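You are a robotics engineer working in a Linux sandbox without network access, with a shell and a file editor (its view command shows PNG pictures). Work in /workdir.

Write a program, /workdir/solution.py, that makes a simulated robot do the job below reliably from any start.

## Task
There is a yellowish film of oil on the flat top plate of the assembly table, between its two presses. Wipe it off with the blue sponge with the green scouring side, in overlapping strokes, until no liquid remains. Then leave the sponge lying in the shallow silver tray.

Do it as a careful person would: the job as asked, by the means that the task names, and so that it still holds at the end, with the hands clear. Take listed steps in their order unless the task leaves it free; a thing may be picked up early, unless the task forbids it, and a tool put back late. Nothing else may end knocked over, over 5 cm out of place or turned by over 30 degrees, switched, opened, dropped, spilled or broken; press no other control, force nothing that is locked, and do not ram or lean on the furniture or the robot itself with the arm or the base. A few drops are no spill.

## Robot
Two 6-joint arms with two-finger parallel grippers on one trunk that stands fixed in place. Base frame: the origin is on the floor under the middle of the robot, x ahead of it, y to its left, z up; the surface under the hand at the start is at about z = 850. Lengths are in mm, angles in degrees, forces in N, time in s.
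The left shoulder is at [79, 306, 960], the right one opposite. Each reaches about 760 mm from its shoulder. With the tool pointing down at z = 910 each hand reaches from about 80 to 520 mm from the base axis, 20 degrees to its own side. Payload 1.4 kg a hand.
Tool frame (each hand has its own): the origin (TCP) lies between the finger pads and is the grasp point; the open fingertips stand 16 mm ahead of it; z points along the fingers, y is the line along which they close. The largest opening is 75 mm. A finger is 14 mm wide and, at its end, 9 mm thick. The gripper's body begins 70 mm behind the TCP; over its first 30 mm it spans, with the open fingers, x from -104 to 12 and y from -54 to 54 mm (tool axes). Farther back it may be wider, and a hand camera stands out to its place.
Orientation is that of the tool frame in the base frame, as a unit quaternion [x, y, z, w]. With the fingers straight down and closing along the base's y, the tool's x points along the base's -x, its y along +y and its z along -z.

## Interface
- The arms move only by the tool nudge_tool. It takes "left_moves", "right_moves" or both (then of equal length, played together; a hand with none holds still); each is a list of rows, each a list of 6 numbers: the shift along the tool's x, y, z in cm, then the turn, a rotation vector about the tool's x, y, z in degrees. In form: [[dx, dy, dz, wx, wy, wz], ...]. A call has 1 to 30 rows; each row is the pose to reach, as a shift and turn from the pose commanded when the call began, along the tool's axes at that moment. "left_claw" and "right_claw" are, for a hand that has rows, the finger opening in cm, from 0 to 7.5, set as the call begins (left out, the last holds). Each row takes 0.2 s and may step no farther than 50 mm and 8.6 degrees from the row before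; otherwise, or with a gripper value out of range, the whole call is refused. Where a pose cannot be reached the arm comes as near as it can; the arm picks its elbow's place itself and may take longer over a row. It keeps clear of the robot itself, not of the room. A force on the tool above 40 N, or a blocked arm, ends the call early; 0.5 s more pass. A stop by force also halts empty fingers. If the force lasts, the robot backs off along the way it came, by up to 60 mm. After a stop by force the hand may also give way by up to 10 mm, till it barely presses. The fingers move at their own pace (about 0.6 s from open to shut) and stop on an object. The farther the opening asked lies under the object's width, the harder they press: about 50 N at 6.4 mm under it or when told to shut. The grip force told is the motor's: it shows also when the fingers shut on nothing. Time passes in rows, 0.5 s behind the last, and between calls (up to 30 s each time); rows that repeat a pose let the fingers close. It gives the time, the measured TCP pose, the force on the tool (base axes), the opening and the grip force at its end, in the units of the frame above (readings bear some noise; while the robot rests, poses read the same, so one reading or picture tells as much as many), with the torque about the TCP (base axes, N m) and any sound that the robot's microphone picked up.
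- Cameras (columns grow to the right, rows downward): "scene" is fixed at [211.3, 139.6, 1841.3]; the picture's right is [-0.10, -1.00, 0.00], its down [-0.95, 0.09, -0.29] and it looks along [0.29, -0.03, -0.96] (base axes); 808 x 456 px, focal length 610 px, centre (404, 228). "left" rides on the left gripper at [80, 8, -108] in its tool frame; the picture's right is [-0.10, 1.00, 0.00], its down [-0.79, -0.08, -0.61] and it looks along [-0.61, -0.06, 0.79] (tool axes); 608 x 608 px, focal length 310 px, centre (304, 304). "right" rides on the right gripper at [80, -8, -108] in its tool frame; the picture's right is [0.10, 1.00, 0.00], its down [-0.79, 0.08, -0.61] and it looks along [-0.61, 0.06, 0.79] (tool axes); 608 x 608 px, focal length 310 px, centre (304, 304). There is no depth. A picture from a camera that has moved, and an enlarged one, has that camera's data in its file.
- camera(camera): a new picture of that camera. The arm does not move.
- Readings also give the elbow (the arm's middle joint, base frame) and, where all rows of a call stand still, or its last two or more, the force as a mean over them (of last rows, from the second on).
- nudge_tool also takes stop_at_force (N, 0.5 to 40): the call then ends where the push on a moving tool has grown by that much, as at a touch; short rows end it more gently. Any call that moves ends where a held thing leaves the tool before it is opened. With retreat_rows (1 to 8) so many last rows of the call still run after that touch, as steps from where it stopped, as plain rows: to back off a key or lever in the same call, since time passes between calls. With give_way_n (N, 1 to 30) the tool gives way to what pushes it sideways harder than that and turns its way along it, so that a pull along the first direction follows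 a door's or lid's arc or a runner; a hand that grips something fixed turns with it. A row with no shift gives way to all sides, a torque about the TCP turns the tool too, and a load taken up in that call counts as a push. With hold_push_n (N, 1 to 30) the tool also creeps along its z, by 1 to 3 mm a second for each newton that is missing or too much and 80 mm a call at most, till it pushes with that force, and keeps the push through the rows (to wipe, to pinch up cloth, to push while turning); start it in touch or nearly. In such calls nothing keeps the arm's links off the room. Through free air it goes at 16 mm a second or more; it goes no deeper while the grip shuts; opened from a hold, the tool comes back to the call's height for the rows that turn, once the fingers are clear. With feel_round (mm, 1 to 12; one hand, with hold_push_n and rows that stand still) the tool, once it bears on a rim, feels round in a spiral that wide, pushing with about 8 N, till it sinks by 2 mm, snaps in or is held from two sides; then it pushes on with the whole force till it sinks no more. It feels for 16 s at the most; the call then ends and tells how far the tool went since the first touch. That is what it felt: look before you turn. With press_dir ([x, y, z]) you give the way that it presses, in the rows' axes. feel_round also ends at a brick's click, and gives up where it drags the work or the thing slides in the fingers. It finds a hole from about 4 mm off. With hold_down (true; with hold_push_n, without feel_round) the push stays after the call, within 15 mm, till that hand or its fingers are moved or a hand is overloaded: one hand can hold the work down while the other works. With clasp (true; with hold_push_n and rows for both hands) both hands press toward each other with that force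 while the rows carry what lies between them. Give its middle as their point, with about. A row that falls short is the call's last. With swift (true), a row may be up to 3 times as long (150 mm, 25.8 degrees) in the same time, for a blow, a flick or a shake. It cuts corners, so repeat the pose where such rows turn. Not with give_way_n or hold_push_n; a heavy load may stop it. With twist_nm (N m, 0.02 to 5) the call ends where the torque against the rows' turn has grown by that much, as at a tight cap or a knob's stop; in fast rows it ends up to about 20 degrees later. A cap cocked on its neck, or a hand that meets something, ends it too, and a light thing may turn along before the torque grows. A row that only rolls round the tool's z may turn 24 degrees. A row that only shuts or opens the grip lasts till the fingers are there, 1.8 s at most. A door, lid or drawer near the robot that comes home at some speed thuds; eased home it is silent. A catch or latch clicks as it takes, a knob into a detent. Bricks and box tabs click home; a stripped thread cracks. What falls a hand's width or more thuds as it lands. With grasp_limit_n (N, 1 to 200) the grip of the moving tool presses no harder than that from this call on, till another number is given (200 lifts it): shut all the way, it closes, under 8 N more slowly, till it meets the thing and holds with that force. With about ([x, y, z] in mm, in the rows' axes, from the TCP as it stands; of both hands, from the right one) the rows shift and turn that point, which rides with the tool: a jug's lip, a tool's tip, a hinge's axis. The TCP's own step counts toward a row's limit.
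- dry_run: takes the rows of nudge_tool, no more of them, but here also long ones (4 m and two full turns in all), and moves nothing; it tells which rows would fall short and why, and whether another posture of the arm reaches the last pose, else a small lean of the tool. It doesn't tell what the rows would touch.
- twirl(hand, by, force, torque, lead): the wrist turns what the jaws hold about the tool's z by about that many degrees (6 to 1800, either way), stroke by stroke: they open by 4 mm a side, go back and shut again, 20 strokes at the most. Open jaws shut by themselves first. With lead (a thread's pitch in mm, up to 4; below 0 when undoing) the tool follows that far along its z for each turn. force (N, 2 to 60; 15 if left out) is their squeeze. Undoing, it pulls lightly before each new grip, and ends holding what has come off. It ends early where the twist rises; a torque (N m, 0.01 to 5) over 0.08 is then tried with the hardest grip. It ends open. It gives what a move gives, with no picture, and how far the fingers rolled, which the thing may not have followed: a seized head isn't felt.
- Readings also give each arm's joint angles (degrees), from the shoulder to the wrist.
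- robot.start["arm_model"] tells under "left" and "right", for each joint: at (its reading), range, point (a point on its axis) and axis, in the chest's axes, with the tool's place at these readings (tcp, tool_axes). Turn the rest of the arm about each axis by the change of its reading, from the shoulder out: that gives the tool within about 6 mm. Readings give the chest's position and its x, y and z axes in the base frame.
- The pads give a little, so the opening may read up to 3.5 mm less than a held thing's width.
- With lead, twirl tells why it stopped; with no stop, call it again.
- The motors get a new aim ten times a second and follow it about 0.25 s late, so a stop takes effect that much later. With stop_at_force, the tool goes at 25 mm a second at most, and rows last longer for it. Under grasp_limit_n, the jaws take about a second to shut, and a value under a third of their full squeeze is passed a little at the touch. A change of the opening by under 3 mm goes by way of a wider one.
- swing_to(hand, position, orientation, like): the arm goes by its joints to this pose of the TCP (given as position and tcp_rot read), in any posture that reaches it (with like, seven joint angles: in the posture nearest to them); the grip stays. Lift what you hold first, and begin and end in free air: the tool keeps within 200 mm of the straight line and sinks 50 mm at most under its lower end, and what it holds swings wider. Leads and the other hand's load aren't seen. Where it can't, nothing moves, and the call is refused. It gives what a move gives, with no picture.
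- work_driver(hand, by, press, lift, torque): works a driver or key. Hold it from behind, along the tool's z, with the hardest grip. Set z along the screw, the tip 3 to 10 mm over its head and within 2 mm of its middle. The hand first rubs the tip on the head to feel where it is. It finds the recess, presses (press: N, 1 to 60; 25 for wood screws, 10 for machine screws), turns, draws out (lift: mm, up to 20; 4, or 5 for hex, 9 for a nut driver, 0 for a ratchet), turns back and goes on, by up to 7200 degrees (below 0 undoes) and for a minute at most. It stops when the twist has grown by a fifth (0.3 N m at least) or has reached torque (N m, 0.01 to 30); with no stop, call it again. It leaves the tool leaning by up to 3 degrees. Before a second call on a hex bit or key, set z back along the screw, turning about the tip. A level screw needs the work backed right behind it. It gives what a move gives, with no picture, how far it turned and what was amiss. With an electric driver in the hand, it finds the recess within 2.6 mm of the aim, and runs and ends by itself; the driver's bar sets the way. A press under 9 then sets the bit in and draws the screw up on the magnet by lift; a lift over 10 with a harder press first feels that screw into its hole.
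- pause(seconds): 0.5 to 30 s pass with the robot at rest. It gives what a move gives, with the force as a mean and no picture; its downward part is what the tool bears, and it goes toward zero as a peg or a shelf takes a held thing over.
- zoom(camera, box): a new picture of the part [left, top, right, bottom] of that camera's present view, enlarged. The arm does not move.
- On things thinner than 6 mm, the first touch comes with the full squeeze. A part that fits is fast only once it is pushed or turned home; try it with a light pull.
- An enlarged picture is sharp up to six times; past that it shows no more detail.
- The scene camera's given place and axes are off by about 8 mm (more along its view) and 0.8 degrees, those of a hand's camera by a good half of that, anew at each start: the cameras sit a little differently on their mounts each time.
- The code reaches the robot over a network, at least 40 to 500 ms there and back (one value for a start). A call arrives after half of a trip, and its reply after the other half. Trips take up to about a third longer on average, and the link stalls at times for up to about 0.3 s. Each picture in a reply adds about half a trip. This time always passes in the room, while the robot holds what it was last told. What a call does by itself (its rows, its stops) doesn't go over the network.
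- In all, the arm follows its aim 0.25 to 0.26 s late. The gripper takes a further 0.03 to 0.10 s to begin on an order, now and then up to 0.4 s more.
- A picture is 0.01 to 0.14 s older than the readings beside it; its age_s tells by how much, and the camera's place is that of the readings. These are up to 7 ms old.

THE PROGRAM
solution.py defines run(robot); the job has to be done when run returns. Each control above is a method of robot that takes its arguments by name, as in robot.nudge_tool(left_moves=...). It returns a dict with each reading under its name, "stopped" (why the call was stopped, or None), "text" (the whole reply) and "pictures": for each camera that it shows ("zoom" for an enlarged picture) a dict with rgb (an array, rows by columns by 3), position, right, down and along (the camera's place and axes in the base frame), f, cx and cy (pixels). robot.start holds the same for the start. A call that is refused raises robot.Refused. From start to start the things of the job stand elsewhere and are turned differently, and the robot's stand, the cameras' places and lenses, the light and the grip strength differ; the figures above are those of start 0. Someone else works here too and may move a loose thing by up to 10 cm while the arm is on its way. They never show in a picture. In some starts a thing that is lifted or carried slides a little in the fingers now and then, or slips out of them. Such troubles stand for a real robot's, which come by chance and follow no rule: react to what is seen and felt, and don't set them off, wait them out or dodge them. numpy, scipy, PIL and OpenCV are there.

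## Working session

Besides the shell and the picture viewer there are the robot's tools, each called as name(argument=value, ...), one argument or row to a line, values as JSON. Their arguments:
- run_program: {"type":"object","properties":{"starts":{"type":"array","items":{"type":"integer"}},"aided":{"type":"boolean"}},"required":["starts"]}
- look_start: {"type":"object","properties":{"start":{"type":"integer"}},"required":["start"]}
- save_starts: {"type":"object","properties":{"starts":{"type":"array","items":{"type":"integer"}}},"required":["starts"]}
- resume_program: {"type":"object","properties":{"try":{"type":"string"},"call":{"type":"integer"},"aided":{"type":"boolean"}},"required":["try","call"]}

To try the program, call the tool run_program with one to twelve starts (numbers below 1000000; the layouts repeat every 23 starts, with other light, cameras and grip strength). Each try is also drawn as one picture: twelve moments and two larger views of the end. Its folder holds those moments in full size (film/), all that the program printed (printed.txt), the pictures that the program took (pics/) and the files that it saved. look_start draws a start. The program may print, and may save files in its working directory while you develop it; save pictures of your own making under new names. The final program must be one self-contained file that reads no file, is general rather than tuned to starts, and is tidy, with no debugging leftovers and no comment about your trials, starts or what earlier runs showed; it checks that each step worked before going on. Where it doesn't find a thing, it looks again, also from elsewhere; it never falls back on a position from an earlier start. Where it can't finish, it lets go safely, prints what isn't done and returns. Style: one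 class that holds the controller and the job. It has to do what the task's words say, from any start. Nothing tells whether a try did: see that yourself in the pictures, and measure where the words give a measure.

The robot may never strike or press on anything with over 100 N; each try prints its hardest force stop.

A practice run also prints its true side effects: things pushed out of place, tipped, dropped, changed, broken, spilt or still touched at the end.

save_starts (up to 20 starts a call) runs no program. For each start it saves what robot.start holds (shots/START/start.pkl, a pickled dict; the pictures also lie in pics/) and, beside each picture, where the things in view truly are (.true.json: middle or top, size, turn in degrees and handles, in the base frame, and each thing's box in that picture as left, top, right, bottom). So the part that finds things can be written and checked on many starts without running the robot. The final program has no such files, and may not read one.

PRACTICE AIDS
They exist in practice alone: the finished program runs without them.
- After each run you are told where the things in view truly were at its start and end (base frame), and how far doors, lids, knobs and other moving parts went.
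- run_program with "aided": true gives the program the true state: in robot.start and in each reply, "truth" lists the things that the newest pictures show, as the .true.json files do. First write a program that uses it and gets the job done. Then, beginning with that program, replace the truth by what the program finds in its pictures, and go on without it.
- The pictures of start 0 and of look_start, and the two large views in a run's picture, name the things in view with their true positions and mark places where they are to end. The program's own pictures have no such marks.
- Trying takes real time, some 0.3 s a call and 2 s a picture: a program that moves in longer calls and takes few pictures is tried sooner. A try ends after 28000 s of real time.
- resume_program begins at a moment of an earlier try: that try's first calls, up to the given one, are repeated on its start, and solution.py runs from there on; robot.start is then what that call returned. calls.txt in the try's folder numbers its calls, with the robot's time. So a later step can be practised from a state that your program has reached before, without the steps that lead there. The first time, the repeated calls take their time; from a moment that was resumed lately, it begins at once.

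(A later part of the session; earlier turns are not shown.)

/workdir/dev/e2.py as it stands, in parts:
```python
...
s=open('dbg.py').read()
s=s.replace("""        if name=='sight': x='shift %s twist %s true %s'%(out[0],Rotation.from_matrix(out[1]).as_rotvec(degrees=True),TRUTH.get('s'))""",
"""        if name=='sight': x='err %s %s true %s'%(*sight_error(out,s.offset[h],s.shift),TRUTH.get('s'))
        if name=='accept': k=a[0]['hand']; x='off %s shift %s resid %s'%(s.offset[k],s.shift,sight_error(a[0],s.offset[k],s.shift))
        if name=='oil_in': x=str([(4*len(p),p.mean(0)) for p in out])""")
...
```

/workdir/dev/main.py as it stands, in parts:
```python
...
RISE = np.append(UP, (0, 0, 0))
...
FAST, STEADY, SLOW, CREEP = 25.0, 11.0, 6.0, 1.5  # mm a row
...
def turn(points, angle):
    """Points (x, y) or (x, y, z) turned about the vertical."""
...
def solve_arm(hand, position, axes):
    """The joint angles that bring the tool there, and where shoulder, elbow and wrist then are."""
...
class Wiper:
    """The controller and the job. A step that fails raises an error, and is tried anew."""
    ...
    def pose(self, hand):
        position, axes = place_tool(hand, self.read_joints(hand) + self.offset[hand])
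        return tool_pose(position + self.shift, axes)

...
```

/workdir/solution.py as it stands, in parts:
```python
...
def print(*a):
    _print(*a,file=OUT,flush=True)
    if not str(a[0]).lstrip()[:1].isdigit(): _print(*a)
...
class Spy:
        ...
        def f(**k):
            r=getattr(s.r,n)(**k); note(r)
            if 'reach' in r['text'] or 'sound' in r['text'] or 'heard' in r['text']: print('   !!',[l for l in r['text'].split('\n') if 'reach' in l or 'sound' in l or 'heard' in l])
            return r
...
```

```bash
cd /workdir; grep -n "claw\|grasp_limit\|jaws" dev/exp*.py dev/lib*.py | cut -c1-200 | head -40; for r in runs/00[3-9]*; do echo == $r; grep -n -i "grip\|open" $r/printed.txt | cut -c1-200 | head -14; done
```

```text
dev/exp3.py:12:    def swing(hand,joints,jaws=None):
dev/lib1.py:28:    def path(s,h,pts,R=None,step=20,hold=1,claw=None,tag='move',**kw):
dev/lib1.py:37:        if claw is not None: kw[h+'_claw']=claw
dev/lib2.py:28:    def path(s,h,pts,R=None,step=20,hold=1,claw=None,tag='move',**kw):
dev/lib2.py:37:        if claw is not None: kw[h+'_claw']=claw
== runs/003_start0
7:left_opening: 74.5
8:left_grip_force: 0.0
15:right_opening: 75.1
16:right_grip_force: 0.0
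23:dict_keys(['stopped', 'time_s', 'left_position', 'left_tcp_rot', 'left_force', 'left_moment', 'left_opening', 'left_grip_force', 'left_joint angles', 'left_elbow', 'right_position', 'right_tcp_rot'
24:[{'name': 'sponge', 'centre': [459.0, 102.0, 866.0], 'corners': [[505.0, 130.0, 879.0], [450.0, 155.0, 853.0], [413.0, 74.0, 853.0], [468.0, 49.0, 867.0]], 'top_z': 882.0}, {'name': 'weighing tray'
32:left_opening: 74.5
33:left_grip_force: 0.0
41:right_opening: 75.1
42:right_grip_force: 0.1
47:dict_keys(['stopped', 'time_s', 'left_position', 'left_tcp_rot', 'left_force', 'left_mean force', 'left_moment', 'left_opening', 'left_grip_force', 'left_joint angles', 'left_elbow', 'right_positio
55:left_opening: 74.5
56:left_grip_force: 0.1
64:right_opening: 75.1
== runs/005_start4
== runs/006_start0
1:move     t2.0 [ 391.2 -119.5  926.6] err [ 1.2  0.5 -3.4] [0.3 0.3 0.1] F [6.0, 2.0, 0.4] open 75.1 0.0  ([459.0, 102.0, 866.0], 882.0) []
2:swing    t3.3 [416.8   8.9 977.2] err [-0.7 -2.1  1.2] [-0.1 -0.1 -0.6] F [-7.9, -7.2, -4.6] open 75.1 0.1  ([459.0, 102.0, 866.0], 882.0) []
3:swing    t5.2 [430.5  36.8 936.4] err [ 0.6 -1.5 -9.6] [-1.3  0.7  0.1] F [7.6, 6.3, 1.4] open 75.1 0.0  ([459.0, 102.0, 866.0], 882.0) []
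4:swing    t7.0 [434.2  48.  931.1] err [ 0.1  0.6 -4.9] [-0.7  0.2  0.4] F [5.6, 5.4, 2.0] open 75.1 0.1  ([459.0, 102.0, 866.0], 882.0) []
5:swing    t8.7 [437.5  57.7 912.7] err [-0.7  1.2 -3.3] [-0.7  0.3  0.3] F [3.8, 3.8, 1.9] open 75.1 0.0  ([459.0, 102.0, 866.0], 882.0) []
6:swing    t10.5 [455.9  90.7 916. ] err [ 1.1 -2.2  5. ] [ 0.4 -0.5  0.1] F [-6.6, -6.4, -1.4] open 75.1 0.1  ([459.0, 102.0, 866.0], 882.0) []
== runs/007_start0
1:move     t2.5 [ 392.1 -119.5  927.2] err [ 2.1  0.5 -2.8] [0.5 0.2 0.1] F [4.6, 1.4, 0.2] open 75.1 0.0  lag [ 0.22 -0.55  0.18  0.39  0.46  0.32] ([459.0, 102.0, 866.0], 882.0) []
2:swing    t3.9 [444.   66.1 933.3] err [1.6 0.5 7.3] [ 0.5 -0.6 -0.3] F [4.4, 2.6, 1.8] open 75.1 0.1  lag [ 0.07  0.62  0.32 -0.07 -0.17 -0.22] ([459.0, 102.0, 866.0], 882.0) []
5:move     t6.6 [452.5  78.3 913.4] err [-1.4 -0.1  3.1] [ 0.3 -0.2 -0.2] F [-5.2, -2.8, -1.4] open 75.1 0.0  lag [-0.1   0.83 -0.83  0.46 -0.18 -0.27] ([459.0, 102.0, 866.0], 882.0) []
6:settle   t7.9 [454.3  79.  910.5] err [-1.1  0.4  3.3] [ 0.2 -0.4 -0.1] F [-5.9, -3.5, -0.1] open 75.1 0.1  lag [-0.2   0.71 -0.62  0.43 -0.23 -0.17] ([459.0, 102.0, 866.0], 882.0) []
8:move     t10.2 [457.7  84.4 892. ] err [-0.4 -0.9  3.7] [-0.1  0.   0. ] F [-2.4, -1.9, 0.6] open 75.1 0.0  lag [-0.04  0.42  0.19 -0.63 -0.06  0.09] ([459.0, 102.0, 866.0], 882.0) []
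9:move     t11.8 [458.2  86.8 877.1] err [1.1 0.2 7.3] [ 0.3 -0.5  0.2] F [0.8, 0.2, 1.0] open 75.1 0.1  lag [ 0.08  0.6   0.55 -0.75  0.05  0.27] ([459.0, 102.0, 866.0], 882.0) []
10:settle   t13.1 [457.2  85.4 874. ] err [ 1.7 -0.2  7.8] [ 0.5 -0.5 -0.2] F [2.9, 3.2, 1.3] open 75.1 0.0  lag [ 0.22  0.84  0.   -0.06  0.17  0.07] ([459.0, 102.0, 866.0], 882.0) []
11:grip     t15.5 [456.5  85.3 873. ] err [ 1.  -0.3  6.8] [ 0.5 -0.4  0.1] F [0.8, 0.2, 2.3] open 62.5 1.6  lag [ 0.12  0.84 -0.1  -0.06  0.17  0.07] ([462.0, 101.0, 866.0], 882.0) []
12:grip     t18.4 [457.3  85.  873.6] err [ 1.8 -0.6  7.4] [ 0.6 -0.5  0. ] F [3.2, 2.3, 1.3] open 57.8 3.6  lag [ 0.22  0.84 -0.1   0.04  0.17  0.07] ([462.0, 102.0, 866.0], 882.0) []
13:grip     t20.7 [456.9  85.9 873.2] err [1.4 0.3 7. ] [ 0.7 -0.6  0.1] F [-0.1, -0.1, 1.0] open 52.3 5.0  lag [ 0.12  0.84 -0.1   0.14  0.17  0.07] ([462.0, 102.0, 866.0], 882.0) []
14:grip     t22.6 [459.   86.8 874.8] err [3.5 1.2 8.6] [ 1.  -1.1 -0.1] F [6.8, 5.2, 1.3] open 50.0 4.5 stopped in row 2 (right hand): the held thing left the tool; the commanded pose is now the meas
15:move     t24.6 [455.8  84.1 891.6] err [ 0.3 -1.5 -4.6] [0.1 0.1 0. ] F [-0.6, -0.5, -2.1] open 46.9 5.2  lag [ 0.22 -0.1  -0.99  1.06  0.17  0.07] ([461.0, 101.0, 881.0], 899.0) []
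== runs/008_start0
1:move     t19.9 [456.4  86.2 873.6] err [0.5 0.  0.4] [ 0.  -0.   0.1] F [1.3, 1.5, -0.5] open 59.0 2.5 stopped in row 2 (right hand): the held thing left the tool; the commanded pose is now the meas
2:move     t21.4 [454.4  83.3 896.6] err [ -1.5  -2.9 -11.6] [-0.7  0.8  0. ] F [-0.4, 0.7, -2.0] open 55.4 3.5  lag [ 0.13 -0.67 -0.98  0.51  0.12  0.11] ([460.0, 100.0, 888.0], 905.0) []
4:move     t23.9 [364.5  -9.2 894.2] err [-0.  -2.4 -4. ] [-0.2  0.6  0.3] F [3.3, 2.7, 0.0] open 55.4 4.3  lag [ 0.41 -0.41 -0.21  0.04  0.66  0.32] ([376.0, 2.0, 888.0], 905.0) []
5:move     t25.7 [365.7  -7.1 876.5] err [ 1.2 -0.3  3.3] [ 0.4 -0.1  0.1] F [1.2, -1.0, 1.3] open 55.4 3.7  lag [ 0.31  0.48  0.01 -0.17  0.56  0.22] ([378.0, 4.0, 872.0], 889.0) []
6:settle   t27.0 [364.1  -7.2 872.3] err [ 0.7 -0.7  2.4] [ 0.4 -0.  -0. ] F [0.3, -1.0, 1.9] open 55.4 3.8  lag [ 0.33  0.43 -0.09 -0.05  0.34  0.07] ([377.0, 3.0, 868.0], 884.0) []
8:press    t29.1 [366.6  -5.  869.5] err [ 3.2  1.5 -0.4] [ 0.9 -0.6 -0.1] F [-0.4, -0.5, 3.7] open 55.4 4.4  lag [ 0.23 -0.17 -0.49  1.85  0.24  0.07] ([379.0, 5.0, 866.0], 882.0) []
10:wipe     t32.1 [416.6 -59.1 866.2] err [ 8.1 13.4 -3.7] [ 3.1 -2.6  0.8] F [-0.9, 2.0, 4.4] open 55.4 4.2  lag [-0.56 -1.7  -1.31  6.93  0.88 -0.67] ([427.0, -46.0, 866.0], 883.0) []
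12:wipe     t34.9 [ 457.1 -115.5  864.7] err [ 9.  14.8 -5.2] [ 3.3 -3.8  1.2] F [-4.0, 0.6, 2.9] open 55.4 4.0  lag [-0.71 -1.74 -2.27  8.82  1.62 -0.78] ([467.0, -102.0, 866.0], 883.0) []
14:swing    t36.1 [ 454.1 -118.1  894.8] err [-3.  -2.6 -9.9] [-0.1  1.2  0.1] F [-0.4, -0.9, -3.3] open 55.4 3.9  lag [ 0.3  -0.8  -0.85  0.48  0.43  0.15] ([466.0, -108.0, 890.0], 907.0) []
15:swing    t37.4 [ 384.5 -168.   932. ] err [4.5 2.  2. ] [ 0.1 -0.7 -0.3] F [2.9, 2.4, 0.2] open 55.4 3.7  lag [-0.23 -0.46  0.54  0.63 -0.46 -0.37] ([396.0, -156.0, 928.0], 945.0) []
16:move     t41.0 [395.8  14.7 898.2] err [-1.7 -1.1  0. ] [-0.   0.   0.2] F [-2.0, -3.0, -0.8] open 55.4 4.2  lag [ 0.02  0.35 -0.59  0.1   0.24  0.11] ([408.0, 26.0, 893.0], 909.0) []
17:move     t42.9 [397.2  16.5 877.8] err [-0.3  0.7  4.6] [ 0.3 -0.2  0.2] F [0.2, -0.3, 1.9] open 55.4 3.6  lag [ 0.02  0.52  0.32 -0.58  0.14  0.01] ([409.0, 27.0, 873.0], 889.0) []
18:settle   t44.2 [397.5  15.7 872.9] err [-0.4  0.6  4.3] [ 0.3 -0.4  0.2] F [-0.6, -1.2, 1.2] open 55.4 4.1  lag [-0.1   0.63 -0.14 -0.    0.05  0.07] ([410.0, 26.0, 868.0], 884.0) []
20:press    t46.2 [400.7  18.1 869.7] err [2.8 3.  1.1] [ 0.9 -1.   0. ] F [-0.6, -0.5, 3.1] open 55.4 3.4  lag [-0.   -0.07 -0.54  2.    0.05  0.07] ([412.0, 29.0, 866.0], 882.0) []
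== runs/009_start12
1:move     t1.8 [ 371.3 -129.7  926.8] err [ 1.3  0.3 -3.2] [0.2 0.5 0.3] F [3.2, 1.9, 0.6] open 74.9 0.1  lag [ 0.21 -0.67  0.19  0.22  0.43  0.37] ([566.0, 61.0, 866.0], 882.0) []
2:swing    t2.8 [526.6  48.2 934. ] err [-1.8  0.9  3. ] [0.6 0.1 0.3] F [0.0, -0.7, 0.8] open 74.9 0.1  lag [-0.02  0.71 -0.61  0.25  0.56 -0.18] ([566.0, 61.0, 866.0], 882.0) []
5:move     t4.6 [561.2  58.1 910.6] err [-1.7  0.4  5.5] [ 0.1 -0.6  0.1] F [0.1, 0.6, 0.4] open 36.0 0.1  lag [-0.17  1.09 -1.05  0.38 -0.26  0.26] ([566.0, 61.0, 866.0], 882.0) []
6:settle   t5.6 [563.2  58.5 905.2] err [-1.4  1.1  5.6] [ 0.  -0.4  0.4] F [-3.6, -2.5, 0.2] open 36.0 0.1  lag [-0.18  0.77 -0.39  0.   -0.06  0.33] ([566.0, 61.0, 866.0], 882.0) []
7:move     t6.7 [566.3  59.7 895.9] err [ 1.7  2.3 11.3] [ 0.6 -1.2  0.3] F [0.4, -0.2, 1.7] open 36.0 0.1  lag [-0.08  0.88  0.23  0.17 -0.06  0.33] ([567.0, 61.0, 866.0], 882.0) []
9:move     t8.0 [570.1  62.5 893. ] err [ 5.5  5.1 20.4] [ 1.5 -2.4  0.2] F [6.5, 5.9, 3.5] open 36.0 0.2  lag [-0.08  1.34  0.78  0.75 -0.06  0.23] ([570.0, 64.0, 866.0], 884.0) []
11:move     t9.1 [572.4  64.2 890.9] err [ 7.8  6.8 26.3] [ 2.  -3.1  0.2] F [-0.2, 0.8, 4.5] open 36.0 0.0  lag [-0.08  1.57  1.11  1.01 -0.06  0.23] ([572.0, 65.0, 866.0], 885.0) []
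13:move     t11.3 [536.6  48.6 891.8] err [22.  11.2 27.2] [ 3.8 -5.4 -0.2] F [8.5, 5.9, 1.8] open 36.0 0.1  lag [ 0.48  0.51  1.73  4.38 -0.05  0.39] ([542.0, 49.0, 866.0], 883.0) []
15:move     t13.4 [528.5  43.  891.4] err [13.9  5.6 26.8] [ 2.7 -4.4 -0.4] F [-3.9, -5.3, 1.8] open 36.0 0.1  lag [ 0.26  2.05  0.14  3.02 -1.03  0.46] ([531.0, 42.0, 866.0], 882.0) []
17:move     t16.0 [532.3  46.5 890.8] err [17.7  9.1 26.2] [ 2.9 -5.  -1.2] F [3.1, 1.8, 3.1] open 36.0 0.1  lag [ 0.    1.02  1.2   3.53 -1.25 -0.39] ([536.0, 47.0, 866.0], 883.0) []
19:move     t17.9 [513.5  34.3 901.4] err [ -1.1  -3.1 -13.2] [-0.9  0.9 -0.7] F [-0.9, -0.4, -2.7] open 36.0 0.2  lag [ 0.   -1.07 -0.7   0.41 -0.65 -0.39] ([520.0, 38.0, 866.0], 882.0) []
```

```bash
cd /workdir/runs; for r in 01[0-5]* 021*; do echo -n "$r: "; cat $r/dbg.txt $r/printed.txt 2>/dev/null | grep -o "grip [0-9.]*/[0-9.]*" | awk '{printf "%s ", $2}' | cut -c1-200; echo " stops $(grep -c 'left the tool' $r/printed.txt)"; done
```

```text
010_start14:  stops 0
010_start16:  stops 0
010_start2:  stops 0
010_start22:  stops 0
010_start3:  stops 0
010_start8:  stops 0
011_start0:  stops 0
012_start0: 55.6/3.4 55.6/3.5 55.6/2.9 55.6/3.1 
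 stops 0
013_start1:  stops 0
013_start10:  stops 0
013_start14: 55.7/4.0 55.6/4.2 55.6/3.9 
 stops 0
013_start17: 55.7/3.9 55.7/3.9 55.7/3.4 55.7/3.5 
 stops 0
013_start2: 55.6/3.1 55.6/4.0 55.6/3.4 55.6/3.8 
 stops 0
013_start20:  stops 0
013_start3: 55.5/3.5 55.5/3.3 55.5/3.4 55.5/3.2 
 stops 0
013_start4:  stops 0
014_start0:  stops 0
015_start1: 53.6/3.8 55.2/3.1 55.2/4.0 55.2/3.3 55.2/3.6 55.2/3.9 55.2/4.2 55.2/3.6 55.2/3.8 55.2/3.5 55.2/3.9 55.2/3.3 55.2/2.7 55.2/3.9 55.2/3.7 55.2/3.3 55.2/3.3 55.2/4.0 
 stops 1
015_start10:  stops 0
015_start17: 55.6/3.3 55.6/3.2 55.6/3.9 55.6/3.6 55.6/3.7 55.6/4.0 55.6/3.8 55.6/3.7 55.6/3.4 55.6/4.3 55.6/3.6 55.6/3.8 55.6/3.8 55.6/3.7 55.6/3.5 55.6/3.5 55.6/3.7 
 stops 0
015_start2: 55.4/3.6 55.4/3.6 55.4/3.6 55.4/3.8 55.4/3.4 55.4/3.3 55.4/3.3 55.4/3.3 55.4/3.2 55.4/3.3 55.4/3.1 55.4/3.6 55.4/3.3 55.4/3.7 55.4/3.8 55.4/3.8 55.4/3.0 
 stops 0
015_start20: 55.7/3.3 55.7/3.4 55.7/3.3 55.7/3.6 55.7/3.3 55.7/3.4 55.7/3.8 55.7/3.8 55.7/3.1 55.7/3.7 55.7/2.9 55.7/3.7 55.7/3.5 55.7/2.9 55.7/3.6 55.7/3.6 55.7/3.3 
 stops 0
015_start4: 55.1/3.7 55.1/3.8 55.1/3.4 55.1/3.6 55.1/3.6 55.1/3.2 55.1/3.3 55.1/3.9 55.1/3.5 55.1/3.9 55.1/3.1 55.1/3.9 55.1/3.6 55.1/3.5 55.1/3.6 55.1/3.6 55.1/4.0 
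 stops 0
021_start1: 54.4/7.7 55.3/3.9 55.3/3.8 53.0/4.1 53.3/3.8 57.9/2.1 48.0/10.4 55.2/3.7 55.2/3.6 55.2/3.4 55.2/4.1 
 stops 9
021_start10: 55.7/3.2 55.7/3.3 55.7/3.4 55.7/3.3 
 stops 2
021_start17: 55.9/4.0 55.9/3.3 55.9/3.6 
 stops 0
021_start2: 55.8/3.0 55.7/3.0 55.7/3.3 
 stops 0
```

```bash
cd /workdir; grep -n "21[0-6]\.[0-9] s" runs/021_start1/calls.txt; grep -n "11[6-9]\.[0-9] s\|12[0-4]\.[0-9] s" runs/021_start10/calls.txt; cat > dev/probe2.py <<'EOF'

np.set_printoptions(precision=1,suppress=True,linewidth=200)
class Spy:
    def __init__(s,r): s.r=r; s.start=r.start; s.Refused=r.Refused; s.log=[]; s.extra={}
    def nudge_tool(s,**k):
        r=s.r.nudge_tool(**k,**s.extra); s.extra={}
        s.log.append('%.1f/%.1f%s'%(r['right_opening'],r['right_grip_force'],'!' if r['stopped'] else '')); return r
def run(robot):
    Wiper.calibrate_camera=lambda s,h:None
    spy=Spy(robot); spy.start={**robot.start,'pictures':{'scene':None}}
    w=Wiper(spy); h='right'; home=w.pose(h)
    def t(f,*a):
        try: f(h,*a)
        except InterruptedError: pass
    side=np.append(turn((0,50,0),home[3]),(0,0,0))
    for jaws,limit in CONFIGS:
        spy.log=[]
        if limit: spy.extra={'grasp_limit_n':limit}
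        t(w.set_jaws,jaws)
        for i in range(3): t(w.send,[solve_arm(h,*w.command[h])[0]])
        spy.log.append('|lift'); t(w.follow,home+30*RISE,SLOW)
        for i in range(2): t(w.send,[solve_arm(h,*w.command[h])[0]])
        spy.log.append('|down'); t(w.follow,home,SLOW); t(w.follow,home,SLOW,(0,3))
        spy.log.append('|wipe')
        for i in range(3): t(w.follow,home+side,STEADY,(3,3)); t(w.follow,home,STEADY,(3,3))
        t(w.follow,home,SLOW,(3,0))
        spy.log.append('|lift'); t(w.follow,home+30*RISE,SLOW); robot.camera(camera='right'); t(w.follow,home,SLOW); t(w.settle,home,2)
        if limit: spy.extra={'grasp_limit_n':200}
        t(w.set_jaws,75)
        print(jaws,limit,' '.join(spy.log))
CONFIGS=[(55,0),(55,0),(0,4),(0,7),(50,0),(58,0),(0,3),(55,0),(0,5)]
EOF
cat dev/main.py dev/probe2.py > solution.py
```

```text
84:84 210.5 s nudge_tool
85:85 213.0 s nudge_tool
86:86 216.0 s nudge_tool
87:87 216.3 s camera
42:42 116.6 s nudge_tool
43:43 116.7 s camera
44:44 118.9 s nudge_tool
45:45 120.4 s nudge_tool
46:46 122.0 s nudge_tool
47:47 124.7 s nudge_tool
```

resume_program(
  try="021_start1",
  call=84,
  aided=true,
)

```text
start 1: the program ran to its end; ended at 570 s after 184 calls; force stops 1, the hardest at 40 N; side effects: sponge tipped; sponge on the floor; sponge was dropped, not set down; picture: runs/022_start1/film.png
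truly, at the start (base frame, mm): sponge middle [454.0, 110.0, 866.0]; weighing tray top [658.0, -46.0, 854.0], turned -131.0 degrees; weighing tray middle [658.0, -46.0, 858.0], turned -131.0 degrees; right press ram middle [728.0, -286.0, 948.0], slid to 0.0 (shut 0.0, open 50.0); left press ram middle [745.0, 180.0, 950.0], slid to 0.0 (shut 0.0, open 50.0)
truly, at the end (base frame, mm): sponge middle [264.0, 281.0, 16.0]; weighing tray top [658.0, -46.0, 854.0], turned -131.0 degrees; weighing tray middle [658.0, -46.0, 858.0], turned -131.0 degrees; right press ram middle [728.0, -286.0, 948.0], slid to 0.0 (shut 0.0, open 50.0); left press ram middle [745.0, 180.0, 950.0], slid to 0.0 (shut 0.0, open 50.0)
truly, parts that move: right press ram slides from 0 (shut) to 50 (open) mm: 0 at the start, 0 to 0 on the way, 0 at the end; left press ram slides from 0 (shut) to 50 (open) mm: 0 at the start, 0 to 0 on the way, 0 at the end; left closing rod turns from 0 (shut) to 80 (open) degrees: -0 at the start, -0 to -0 on the way, -0 at the end
55 0 54.9/0.0 54.9/0.0 54.9/0.0 54.9/0.0 |lift 54.9/0.0 54.9/0.1 54.9/0.0 |down 54.9/0.0 54.9/0.1 |wipe 54.3/0.1 54.8/0.1 54.1/0.1 54.8/0.1 54.3/0.1 54.8/0.0 55.1/0.1 |lift 55.1/0.0 54.7/0.1 54.9/0.0 54.9/0.0 75.1/0.1
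55 0 55.0/0.1 55.0/0.1 55.0/0.2 55.0/0.1 |lift 55.0/0.1 55.0/0.1 55.0/0.0 |down 55.0/0.3 55.0/0.0 |wipe 55.0/0.1 55.0/0.1 54.9/0.0 54.9/0.0 54.6/0.2 54.9/0.1 54.9/0.1 |lift 54.9/0.0 54.9/0.0 75.3/0.0
0 4 0.0/0.0 0.0/0.0 0.0/0.0 0.0/0.0 |lift 0.0/0.0 0.0/0.0 0.0/0.1 |down 0.0/0.1 0.0/0.0 |wipe 0.0/0.1 0.0/0.1 0.0/0.0 0.0/0.2 0.0/0.0 0.0/0.0 0.0/0.1 |lift 0.0/0.1 0.0/0.1 74.7/0.1
0 7 0.0/0.1 0.0/0.1 0.0/0.1 0.0/0.0 |lift 0.0/0.0 0.0/0.1 0.0/0.1 |down 0.0/0.0 0.0/0.1 |wipe 0.0/0.1 0.0/0.1 0.0/0.1 0.0/0.0 0.0/0.0 0.0/0.0 0.0/0.2 |lift 0.0/0.0 0.0/0.0 0.0/0.0 0.0/0.1 75.1/0.0
50 0 49.8/0.0 49.8/0.0 49.8/0.1 49.8/0.0 |lift 49.8/0.0 49.8/0.0 49.8/0.1 |down 49.8/0.1 49.7/0.0 |wipe 49.6/0.0 49.8/0.1 49.8/0.1 49.8/0.1 49.7/0.0 49.8/0.0 49.8/0.0 |lift 49.8/0.0 49.8/0.1 75.0/0.1
58 0 58.0/0.0 58.0/0.1 58.0/0.0 58.0/0.0 |lift 58.0/0.2 58.0/0.1 58.0/0.0 |down 58.0/0.1 57.7/0.1 |wipe 57.6/0.2 57.9/0.7 57.6/0.1 58.0/0.1 57.4/0.0 57.7/0.3 58.0/0.0 |lift 58.0/0.1 58.0/0.0 74.8/0.1
0 3 0.0/14.0 0.0/13.8 0.0/14.4 0.0/14.3 |lift 0.0/14.2 0.0/14.0 0.0/14.0 |down 0.0/14.2 0.0/14.5 |wipe 0.0/14.2 0.0/14.0 0.0/13.8 0.0/14.1 0.0/13.9 0.0/13.8 0.0/14.0 |lift 0.0/13.8 0.0/13.9 75.0/0.1
55 0 55.1/0.1 55.1/0.0 55.1/0.1 55.1/0.0 |lift 55.1/0.1 55.1/0.0 55.1/0.1 |down 55.1/0.0 55.1/0.0 |wipe 54.7/0.0 55.0/0.1 54.4/0.0 55.1/0.0 54.5/0.0 54.7/0.1 55.2/0.1 |lift 55.2/0.0 55.2/0.1 75.0/0.0
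0 5 0.2/44.4 0.2/44.5 0.2/44.3 0.2/44.9 |lift 0.2/44.9 0.2/44.6 0.2/44.4 |down 0.2/44.1 0.2/44.5 |wipe 0.2/44.6 0.2/44.2 0.2/44.6 0.2/44.9 0.2/44.5 0.2/44.9 0.2/44.5 |lift 0.2/44.6 0.2/44.7 74.9/0.1
```

View /workdir/runs/022_start1/film.png

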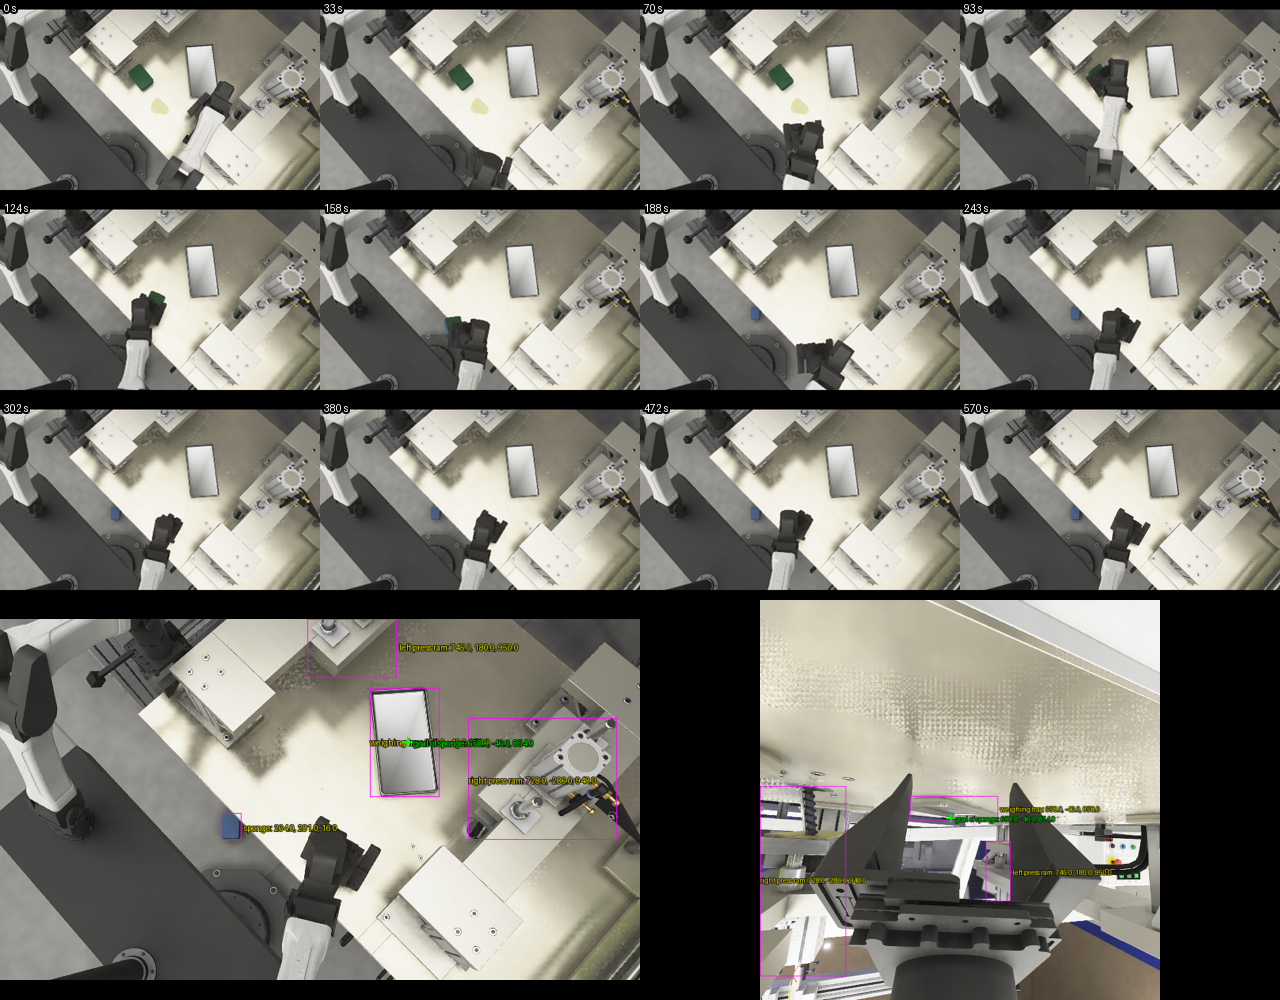

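```bash
cd /workdir; sed -n 36,90p runs/022_start1/calls.txt | awk '{printf "%s:%s ", $1,$2}'; echo; ls runs/022_start1/pics | head -40
```

```text
36:87.1 37:88.2 38:89.4 39:90.7 40:93.0 41:95.4 42:98.4 43:99.5 44:99.8 45:106.2 46:111.7 47:114.7 48:116.8 49:124.1 50:127.3 51:131.0 52:137.2 53:138.3 54:140.3 55:140.8 56:143.9 57:145.9 58:149.0 59:151.5 60:158.3 61:161.0 62:161.1 63:163.6 64:164.8 65:167.2 66:169.0 67:175.8 68:176.9 69:178.9 70:182.1 71:188.5 72:193.6 73:195.2 74:195.4 75:196.2 76:196.8 77:197.4 78:204.8 79:209.6 80:210.7 81:211.1 82:213.1 83:213.4 84:216.1 85:218.1 86:219.3 87:220.6 88:221.8 89:224.0 90:225.2 
130_right.json
130_right.png
155_right.json
155_right.png
177_right.json
177_right.png
199_right.json
199_right.png
223_right.json
223_right.png
245_right.json
245_right.png
266_right.json
266_right.png
288_right.json
288_right.png
309_right.json
309_right.png
```

resume_program(
  try="021_start1",
  call=40,
  aided=true,
)

```text
start 1: the program ran to its end; ended at 490 s after 196 calls; force stops 0; side effects: none; picture: runs/023_start1/film.png
truly, at the start (base frame, mm): sponge middle [454.0, 110.0, 866.0]; weighing tray top [658.0, -46.0, 854.0], turned -131.0 degrees; weighing tray middle [658.0, -46.0, 858.0], turned -131.0 degrees; right press ram middle [728.0, -286.0, 948.0], slid to 0.0 (shut 0.0, open 50.0); left press ram middle [745.0, 180.0, 950.0], slid to 0.0 (shut 0.0, open 50.0)
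truly, at the end (base frame, mm): sponge middle [453.0, 116.0, 866.0]; weighing tray top [658.0, -46.0, 854.0], turned -131.0 degrees; weighing tray middle [658.0, -46.0, 858.0], turned -131.0 degrees; left press ram middle [745.0, 180.0, 950.0], slid to 0.0 (shut 0.0, open 50.0)
truly, parts that move: right press ram slides from 0 (shut) to 50 (open) mm: 0 at the start, 0 to 0 on the way, 0 at the end; left press ram slides from 0 (shut) to 50 (open) mm: 0 at the start, 0 to 0 on the way, 0 at the end
55 0 57.0/0.0 53.4/0.0 56.5/8.8! 52.7/4.3 |lift 58.8/2.8 57.7/0.1 52.7/3.9 |down 53.8/4.1 52.9/4.2 |wipe 57.9/2.7! 56.1/4.0 52.9/5.5 53.0/4.9 53.1/4.6 57.5/5.9 52.9/3.9 |lift 53.4/4.3 53.3/4.2 56.2/3.7! 74.9/0.1
55 0 58.5/2.6! 57.8/3.0 53.6/4.7 53.2/4.7 |lift 46.4/5.7 55.3/3.9 55.3/4.0 |down 55.3/2.8 55.3/4.3 |wipe 55.3/3.6 55.3/3.2 55.3/3.8 55.3/4.0 55.3/4.2 55.3/3.9 55.3/4.0 |lift 55.3/3.8 55.3/4.0 75.1/0.0
0 4 58.0/3.0 58.0/2.5 58.0/3.2 58.0/3.1 |lift 58.0/3.2 58.0/2.8 58.0/3.2 |down 58.0/2.7 58.0/4.0 |wipe 58.0/2.9 58.0/2.9 58.0/2.4 58.0/2.7 58.0/2.8 58.0/3.2 58.0/3.3 |lift 58.0/3.1 58.0/3.0 58.0/3.1 75.3/0.1
0 7 51.5/4.8 51.5/4.5 51.5/4.4 51.5/4.6 |lift 51.5/4.2 51.5/4.5 51.5/4.4 |down 51.5/4.2 52.0/5.1 |wipe 51.5/4.7 51.5/4.6 51.5/4.8 51.5/4.6 51.5/4.6 51.5/4.8 51.5/4.2 |lift 51.5/4.6 51.5/4.8 51.5/5.5 51.5/4.6 51.5/4.5 51.5/4.8 51.5/4.2 74.7/0.0
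50 0 50.2/5.5 50.2/4.9 50.2/5.2 50.2/5.4 |lift 50.2/5.0 50.2/4.9 50.2/4.9 |down 50.2/4.6 50.2/6.0 |wipe 50.2/4.9 50.2/4.7! 50.2/5.3 50.2/4.5! 50.2/5.1 50.2/5.0! 50.2/5.4 |lift 50.2/5.0 50.5/5.1 50.3/4.6 50.3/5.4 50.3/5.3 74.9/0.1
58 0 61.0/3.3! 55.8/4.0 55.5/3.6 56.9/3.0 |lift 58.6/2.7 56.2/3.5 55.3/3.7 |down 56.4/4.1 55.4/3.9 |wipe 56.4/4.1 56.4/4.2 56.1/4.1 58.0/0.1 58.0/3.2 58.0/3.1! 58.1/3.1 |lift 58.1/3.2 58.1/3.4 58.1/3.0 58.1/2.5 58.1/2.7 75.0/0.2
0 3 56.9/2.7 56.9/3.2 56.9/2.7 56.9/3.1 |lift 56.9/2.7 56.9/3.2 56.9/2.7 |down 56.9/2.8 56.9/3.0 |wipe 56.9/3.0 56.9/2.7 56.9/3.4 56.9/3.4 56.9/3.0 56.9/3.1 56.9/2.8 |lift 56.8/2.5 56.9/3.1 56.9/2.8 74.9/0.1
55 0 52.7/4.5 46.9/6.6 55.1/3.4 55.1/3.5 |lift 55.1/3.7 55.1/3.9 55.1/3.1 |down 55.1/3.4 55.1/4.8 |wipe 55.1/3.6 55.1/3.3 55.1/4.1 55.1/3.8 55.1/3.5 55.1/3.9 55.1/3.9 |lift 55.1/4.3 55.1/4.2 55.1/3.8 55.1/4.0 74.9/0.1
0 5 56.0/3.6 56.0/3.8 56.0/3.4 56.0/3.4 |lift 56.0/3.4 56.0/2.7 56.0/3.1 |down 56.0/3.4 56.0/3.9 |wipe 56.0/3.6 56.0/3.5 56.0/3.4 56.0/3.7 56.0/3.5 56.0/2.9 56.0/3.6 |lift 56.0/3.5 56.0/3.7 74.6/0.0
```

```bash
cd /workdir/runs; for s in 10 17 2 1; do echo == $s; awk '/plan_place r/{buf=""} {buf=buf"\n"$0} /place r $/{print buf}' 021_start$s/dbg.txt | tail -22 | cut -c1-220; done
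```

```text
== 10

276.4  plan_place r [ 695.2 -144.2  886.3   29.2  -12.7   48.7] price 6.7
288.9    send r cmd [ 15.   61.9  36.4  34.   86.6 -18.9] read [ 15.2  60.6  38.2  33.   86.4 -18.5] ik [ 15.2  60.6  38.1  33.   86.4 -18.5]
288.9   follow r err [-1.2  0.8  4.9  0.  -0.2  0.4] press  F [0.2, 0.7, 0.5] true [ 711.  -117.   920.    31.7  943. ]
290.3   send r cmd [ 15.   62.9  35.4  34.6  86.6 -18.9] read [ 15.2  61.5  37.1  33.9  86.5 -18.8] ik [ 15.2  61.5  37.   34.   86.4 -18.7]
290.3  travel r want [ 686.9 -146.2  920.3   29.2  -12.7   48.7] err [-1.5  0.5 -0.   0.3 -0.2 -0.4] room 28
290.3  check_grip r off [ 1.5  0.8 -2.4] rot [-0.1  0.  -0.9] grip 55.7/3.3 believed [ 710.3 -132.5  913.    29.4  -12.9    3.4] true [ 711.  -117.   914.    32.3  938. ]
290.3  tray_moved   False (array([ 692. , -169.8,   48. ]), np.float32(0.23051558))
299.2   send r cmd [ 14.8  66.8  35.8  28.2  86.  -18.2] read [ 15.   67.1  34.4  29.6  86.1 -18.3] ik [ 15.   67.1  34.3  29.6  86.2 -18.2]
299.2  follow r err [ 6.7  1.1  2.  -0.5 -0.1  1.2] press  F [-3.3, -1.2, -0.7] true [ 727.  -115.   883.    31.7  907. ]
302.2   send r cmd [ 14.8  64.3  38.8  27.8  86.  -18.6] read [ 14.9  65.4  38.4  28.   86.2 -18.5] ik [ 14.9  65.5  38.1  28.3  86.1 -18.5]
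302.2  follow r err [ 1.5 -0.6 -1.5 -0.1 -0.   0.3] press  F [6.4, 2.5, 0.1] true [ 722.  -117.   877.    31.7  900. ]
304.6   send r cmd [ 14.8  64.3  38.8  27.8  86.  -18.6] read [ 15.   65.5  38.2  28.1  86.3 -18.5] ik [ 15.   65.5  38.3  28.   86.3 -18.5]
308.0    send r cmd [ 14.4  58.7  37.5  33.6  85.8 -18.9] read [ 14.5  60.2  36.7  34.3  85.8 -18.7] ik [ 14.5  60.2  36.6  34.3  85.8 -18.7]
308.0   follow r err [ 2.7 -0.8  8.2 -0.2  0.   0.7] press  F [-9.3, -1.6, -4.2] true [ 723.  -117.   870.    29.4  886. ]
308.0  let_go r 
308.0 place r 
== 17

167.8  plan_place r [626.6  71.8 885.8  57.5   2.7  53. ] price 9.9
180.1    send r cmd [ 27.5  59.8  40.9  25.6  63.3 -16.3] read [ 27.2  58.9  41.9  25.4  63.6 -16.5] ik [ 27.3  58.7  42.2  25.1  63.7 -16.5]
180.1   follow r err [ 2.5 -1.1  5.1 -0.3 -0.5  0.8] press  F [-8.7, -5.2, -2.8] true [633.   74.  917.   55.1 940. ]
181.4   send r cmd [ 27.6  60.6  40.1  26.8  63.3 -16.3] read [ 27.4  59.9  40.3  27.   63.4 -16.5] ik [ 27.4  60.1  39.8  27.2  63.4 -16.6]
183.0   send r cmd [ 27.6  58.7  41.6  26.2  63.3 -16.3] read [ 27.5  59.9  40.9  27.1  63.4 -16.3] ik [ 27.5  60.   40.7  27.2  63.4 -16.4]
184.1   send r cmd [ 27.6  58.2  42.3  25.2  63.3 -16.3] read [ 27.5  59.7  41.3  26.5  63.5 -16.4] ik [ 27.5  59.8  41.2  26.5  63.4 -16.3]
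185.2   send r cmd [ 27.6  57.8  42.5  24.9  63.3 -16.3] read [ 27.5  59.4  41.7  25.8  63.6 -16.3] ik [ 27.6  59.5  41.4  26.1  63.7 -16.4]
185.2  travel r want [619.9  67.4 917.7  57.5   2.7  53. ] err [-0.8  1.4 -1.1 -0.1  0.1 -0.1] room 21
185.2  check_grip r off [ 0.2  0.6 -1.9] rot [-0.9  0.  -0.5] grip 55.9/3.6 believed [633.1  92.3 911.9  56.6   3.    8.3] true [629.   76.  910.   55.5 932. ]
185.2  tray_moved   False (array([580. , -32.2,  87. ]), np.float32(0.06252511))
191.5   send r cmd [ 27.6  63.5  42.8  21.   63.3 -16.9] read [ 27.5  62.6  43.2  21.2  63.5 -16.5] ik [ 27.4  62.6  43.3  21.2  63.4 -16.5]
191.5  follow r err [-1.3 -0.6 -3.1  0.1  0.2  0. ] press  F [0.7, 0.7, 1.6] true [635.   80.  877.   58.7 899. ]
193.0   send r cmd [ 27.6  63.5  41.5  22.3  64.1 -16.9] read [ 27.4  62.5  42.4  21.7  63.9 -16.6] ik [ 27.5  62.5  42.5  21.6  64.  -16.5]
193.0  follow r err [ 1.  -1.   2.3 -0.3 -0.4  0.3] press  F [-8.0, -4.8, -1.1] true [638.   80.  883.   58.7 905. ]
194.7   send r cmd [ 27.6  63.5  41.5  22.3  64.1 -16.9] read [ 27.5  62.5  42.3  21.9  64.1 -16.6] ik [ 27.5  62.6  42.3  21.9  64.1 -16.6]
197.6    send r cmd [ 26.7  56.4  41.4  27.2  63.3 -17.4] read [ 26.9  57.7  41.6  26.9  63.5 -17.3] ik [ 26.9  57.8  41.3  27.2  63.6 -17.2]
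197.6   follow r err [ 0.8  0.8  5.6  0.2 -0.5  0.6] press  F [-1.8, 0.2, -2.9] true [639.   80.  870.   54.9 886. ]
197.6  let_go r 
197.6 place r 
== 2

145.4  plan_place r [ 717.1 -198.8  883.     7.8   -3.4   51.5] price 8.7
159.8    send r cmd [11.8 63.4 35.2 28.7 96.2 -2.8] read [11.6 63.  34.8 29.1 95.6 -3.2] ik [11.6 63.  34.8 29.1 95.6 -3.2]
159.8   follow r err [1.2 0.7 4.9 0.5 0.  0.4] press  F [-9.6, -2.3, -1.4] true [ 751.  -185.   916.     5.6  938. ]
161.0   send r cmd [11.8 63.4 35.9 28.1 96.6 -2.8] read [11.6 63.1 35.4 28.8 96.1 -3.1] ik [11.6 63.  35.6 28.6 96.1 -3.1]
161.0  travel r want [ 708.9 -200.1  915.9    7.8   -3.4   51.5] err [ 0.6 -0.4  1.3  0.1 -0.3  0.2] room 22
161.0  check_grip r off [ 3.5 -0.6 -1.7] rot [-1.2 -0.3 -0.2] grip 55.7/3.3 believed [ 739.7 -197.2  912.6    6.6   -3.8    7.6] true [ 750.  -186.   912.     8.7  933. ]
161.0  tray_moved   False (array([ 748. , -223.6,   99. ]), np.float32(0.17241603))
167.1   send r cmd [11.8 67.3 36.  24.3 95.6 -2.5] read [11.7 66.8 36.  24.6 96.  -2.7] ik [11.7 66.8 35.9 24.8 95.8 -2.8]
167.1  follow r err [-0.4  1.5 -0.5  0.2  0.2 -0. ] press  F [-8.3, -1.1, -0.8] true [ 757. -183.  877.    5.  899.]
168.3   send r cmd [11.8 67.3 36.  24.3 96.5 -2.5] read [11.7 67.  35.8 24.4 96.4 -2.6] ik [11.7 66.9 35.9 24.3 96.5 -2.6]
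168.3  follow r err [ 0.9  0.6 -0.2 -0.4 -0.   0.3] press  F [-7.6, -2.3, -0.7] true [ 759. -184.  878.    5.  899.]
169.9   send r cmd [11.8 67.3 36.  24.3 96.5 -2.5] read [11.7 67.  35.7 24.5 96.4 -2.6] ik [11.7 66.9 35.9 24.4 96.3 -2.6]
172.4    send r cmd [12.  59.9 37.9 28.4 96.8 -2.3] read [11.7 61.4 37.  28.6 96.4 -2.6] ik [11.7 61.3 37.1 28.4 96.4 -2.6]
172.4   follow r err [ 2.2  0.2 -2.4 -0.  -0.   0.3] press  F [6.0, 0.8, -1.2] true [ 760.  -184.   870.     7.7  886. ]
172.4  let_go r 
172.4 place r 
== 1

421.9  plan_place r [618.4 -84.  878.8  50.1  -0.   44.9] price 0.0
435.5    send r cmd [ 14.5  52.1  52.2  38.4  63.8 -26.6] read [ 14.7  51.2  53.2  38.   64.5 -25.9] ik [ 14.7  51.2  53.1  38.   64.5 -25.9]
435.5   follow r err [ 1.7 -0.9  5.4 -0.5 -0.3  0.6] press  F [-7.3, -1.7, -0.5] true [630.  -74.  911.   49.5 927. ]
436.7   send r cmd [ 14.5  52.7  52.   38.9  63.8 -26.6] read [ 14.7  52.   52.5  38.8  64.5 -26.1] ik [ 14.7  52.   52.4  38.8  64.4 -26.1]
436.7  travel r want [610.5 -87.1 912.8  50.1  -0.   44.9] err [ 1.  -1.5 -0.1 -0.3  0.1 -0.1] room 30
436.7  check_grip r off [ 1.5  0.7 -2. ] rot [-0.   0.3 -0.8] grip 55.2/4.1 believed [628.8 -67.1 904.1  49.7   0.4  -0.1] true [629.  -74.  905.   50.4 922. ]
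436.7  tray_moved   False (array([649. , -38.8,  48. ]), np.float32(0.21389452))
443.9   send r cmd [ 15.1  55.9  54.8  32.5  63.7 -26.6] read [ 15.   55.1  54.9  32.8  64.  -26.4] ik [ 15.   55.1  54.8  32.8  64.  -26.4]
443.9  follow r err [-0.1  2.3 -0.2  0.5 -0.1  0.5] press  F [-0.2, -0.7, 2.0] true [637.  -70.  871.   50.9 887. ]
445.3   send r cmd [ 14.7  55.9  53.8  33.7  64.9 -25.9] read [ 14.8  55.2  54.5  33.4  64.7 -26.1] ik [ 14.8  55.2  54.5  33.4  64.8 -26. ]
445.3  follow r err [ 0.5 -1.5 -0.6 -0.4 -0.1 -0.1] press  F [-7.3, -0.7, -1.1] true [637.  -72.  871.   49.5 887. ]
447.2   send r cmd [ 14.7  55.9  53.8  33.7  64.9 -25.9] read [ 14.9  55.2  54.5  33.4  64.8 -26. ] ik [ 14.9  55.2  54.5  33.4  64.8 -26. ]
450.0    send r cmd [ 13.7  49.8  51.3  41.2  63.6 -27.2] read [ 13.9  50.6  51.9  40.7  64.2 -26.8] ik [ 13.9  50.6  52.   40.6  64.2 -26.8]
450.0   follow r err [ 1.   0.4 -1.4 -0.  -0.1  0.2] press  F [7.3, 1.9, -0.3] true [637. -73. 870.  50. 886.]
450.0  let_go r 
450.0 place r 
```

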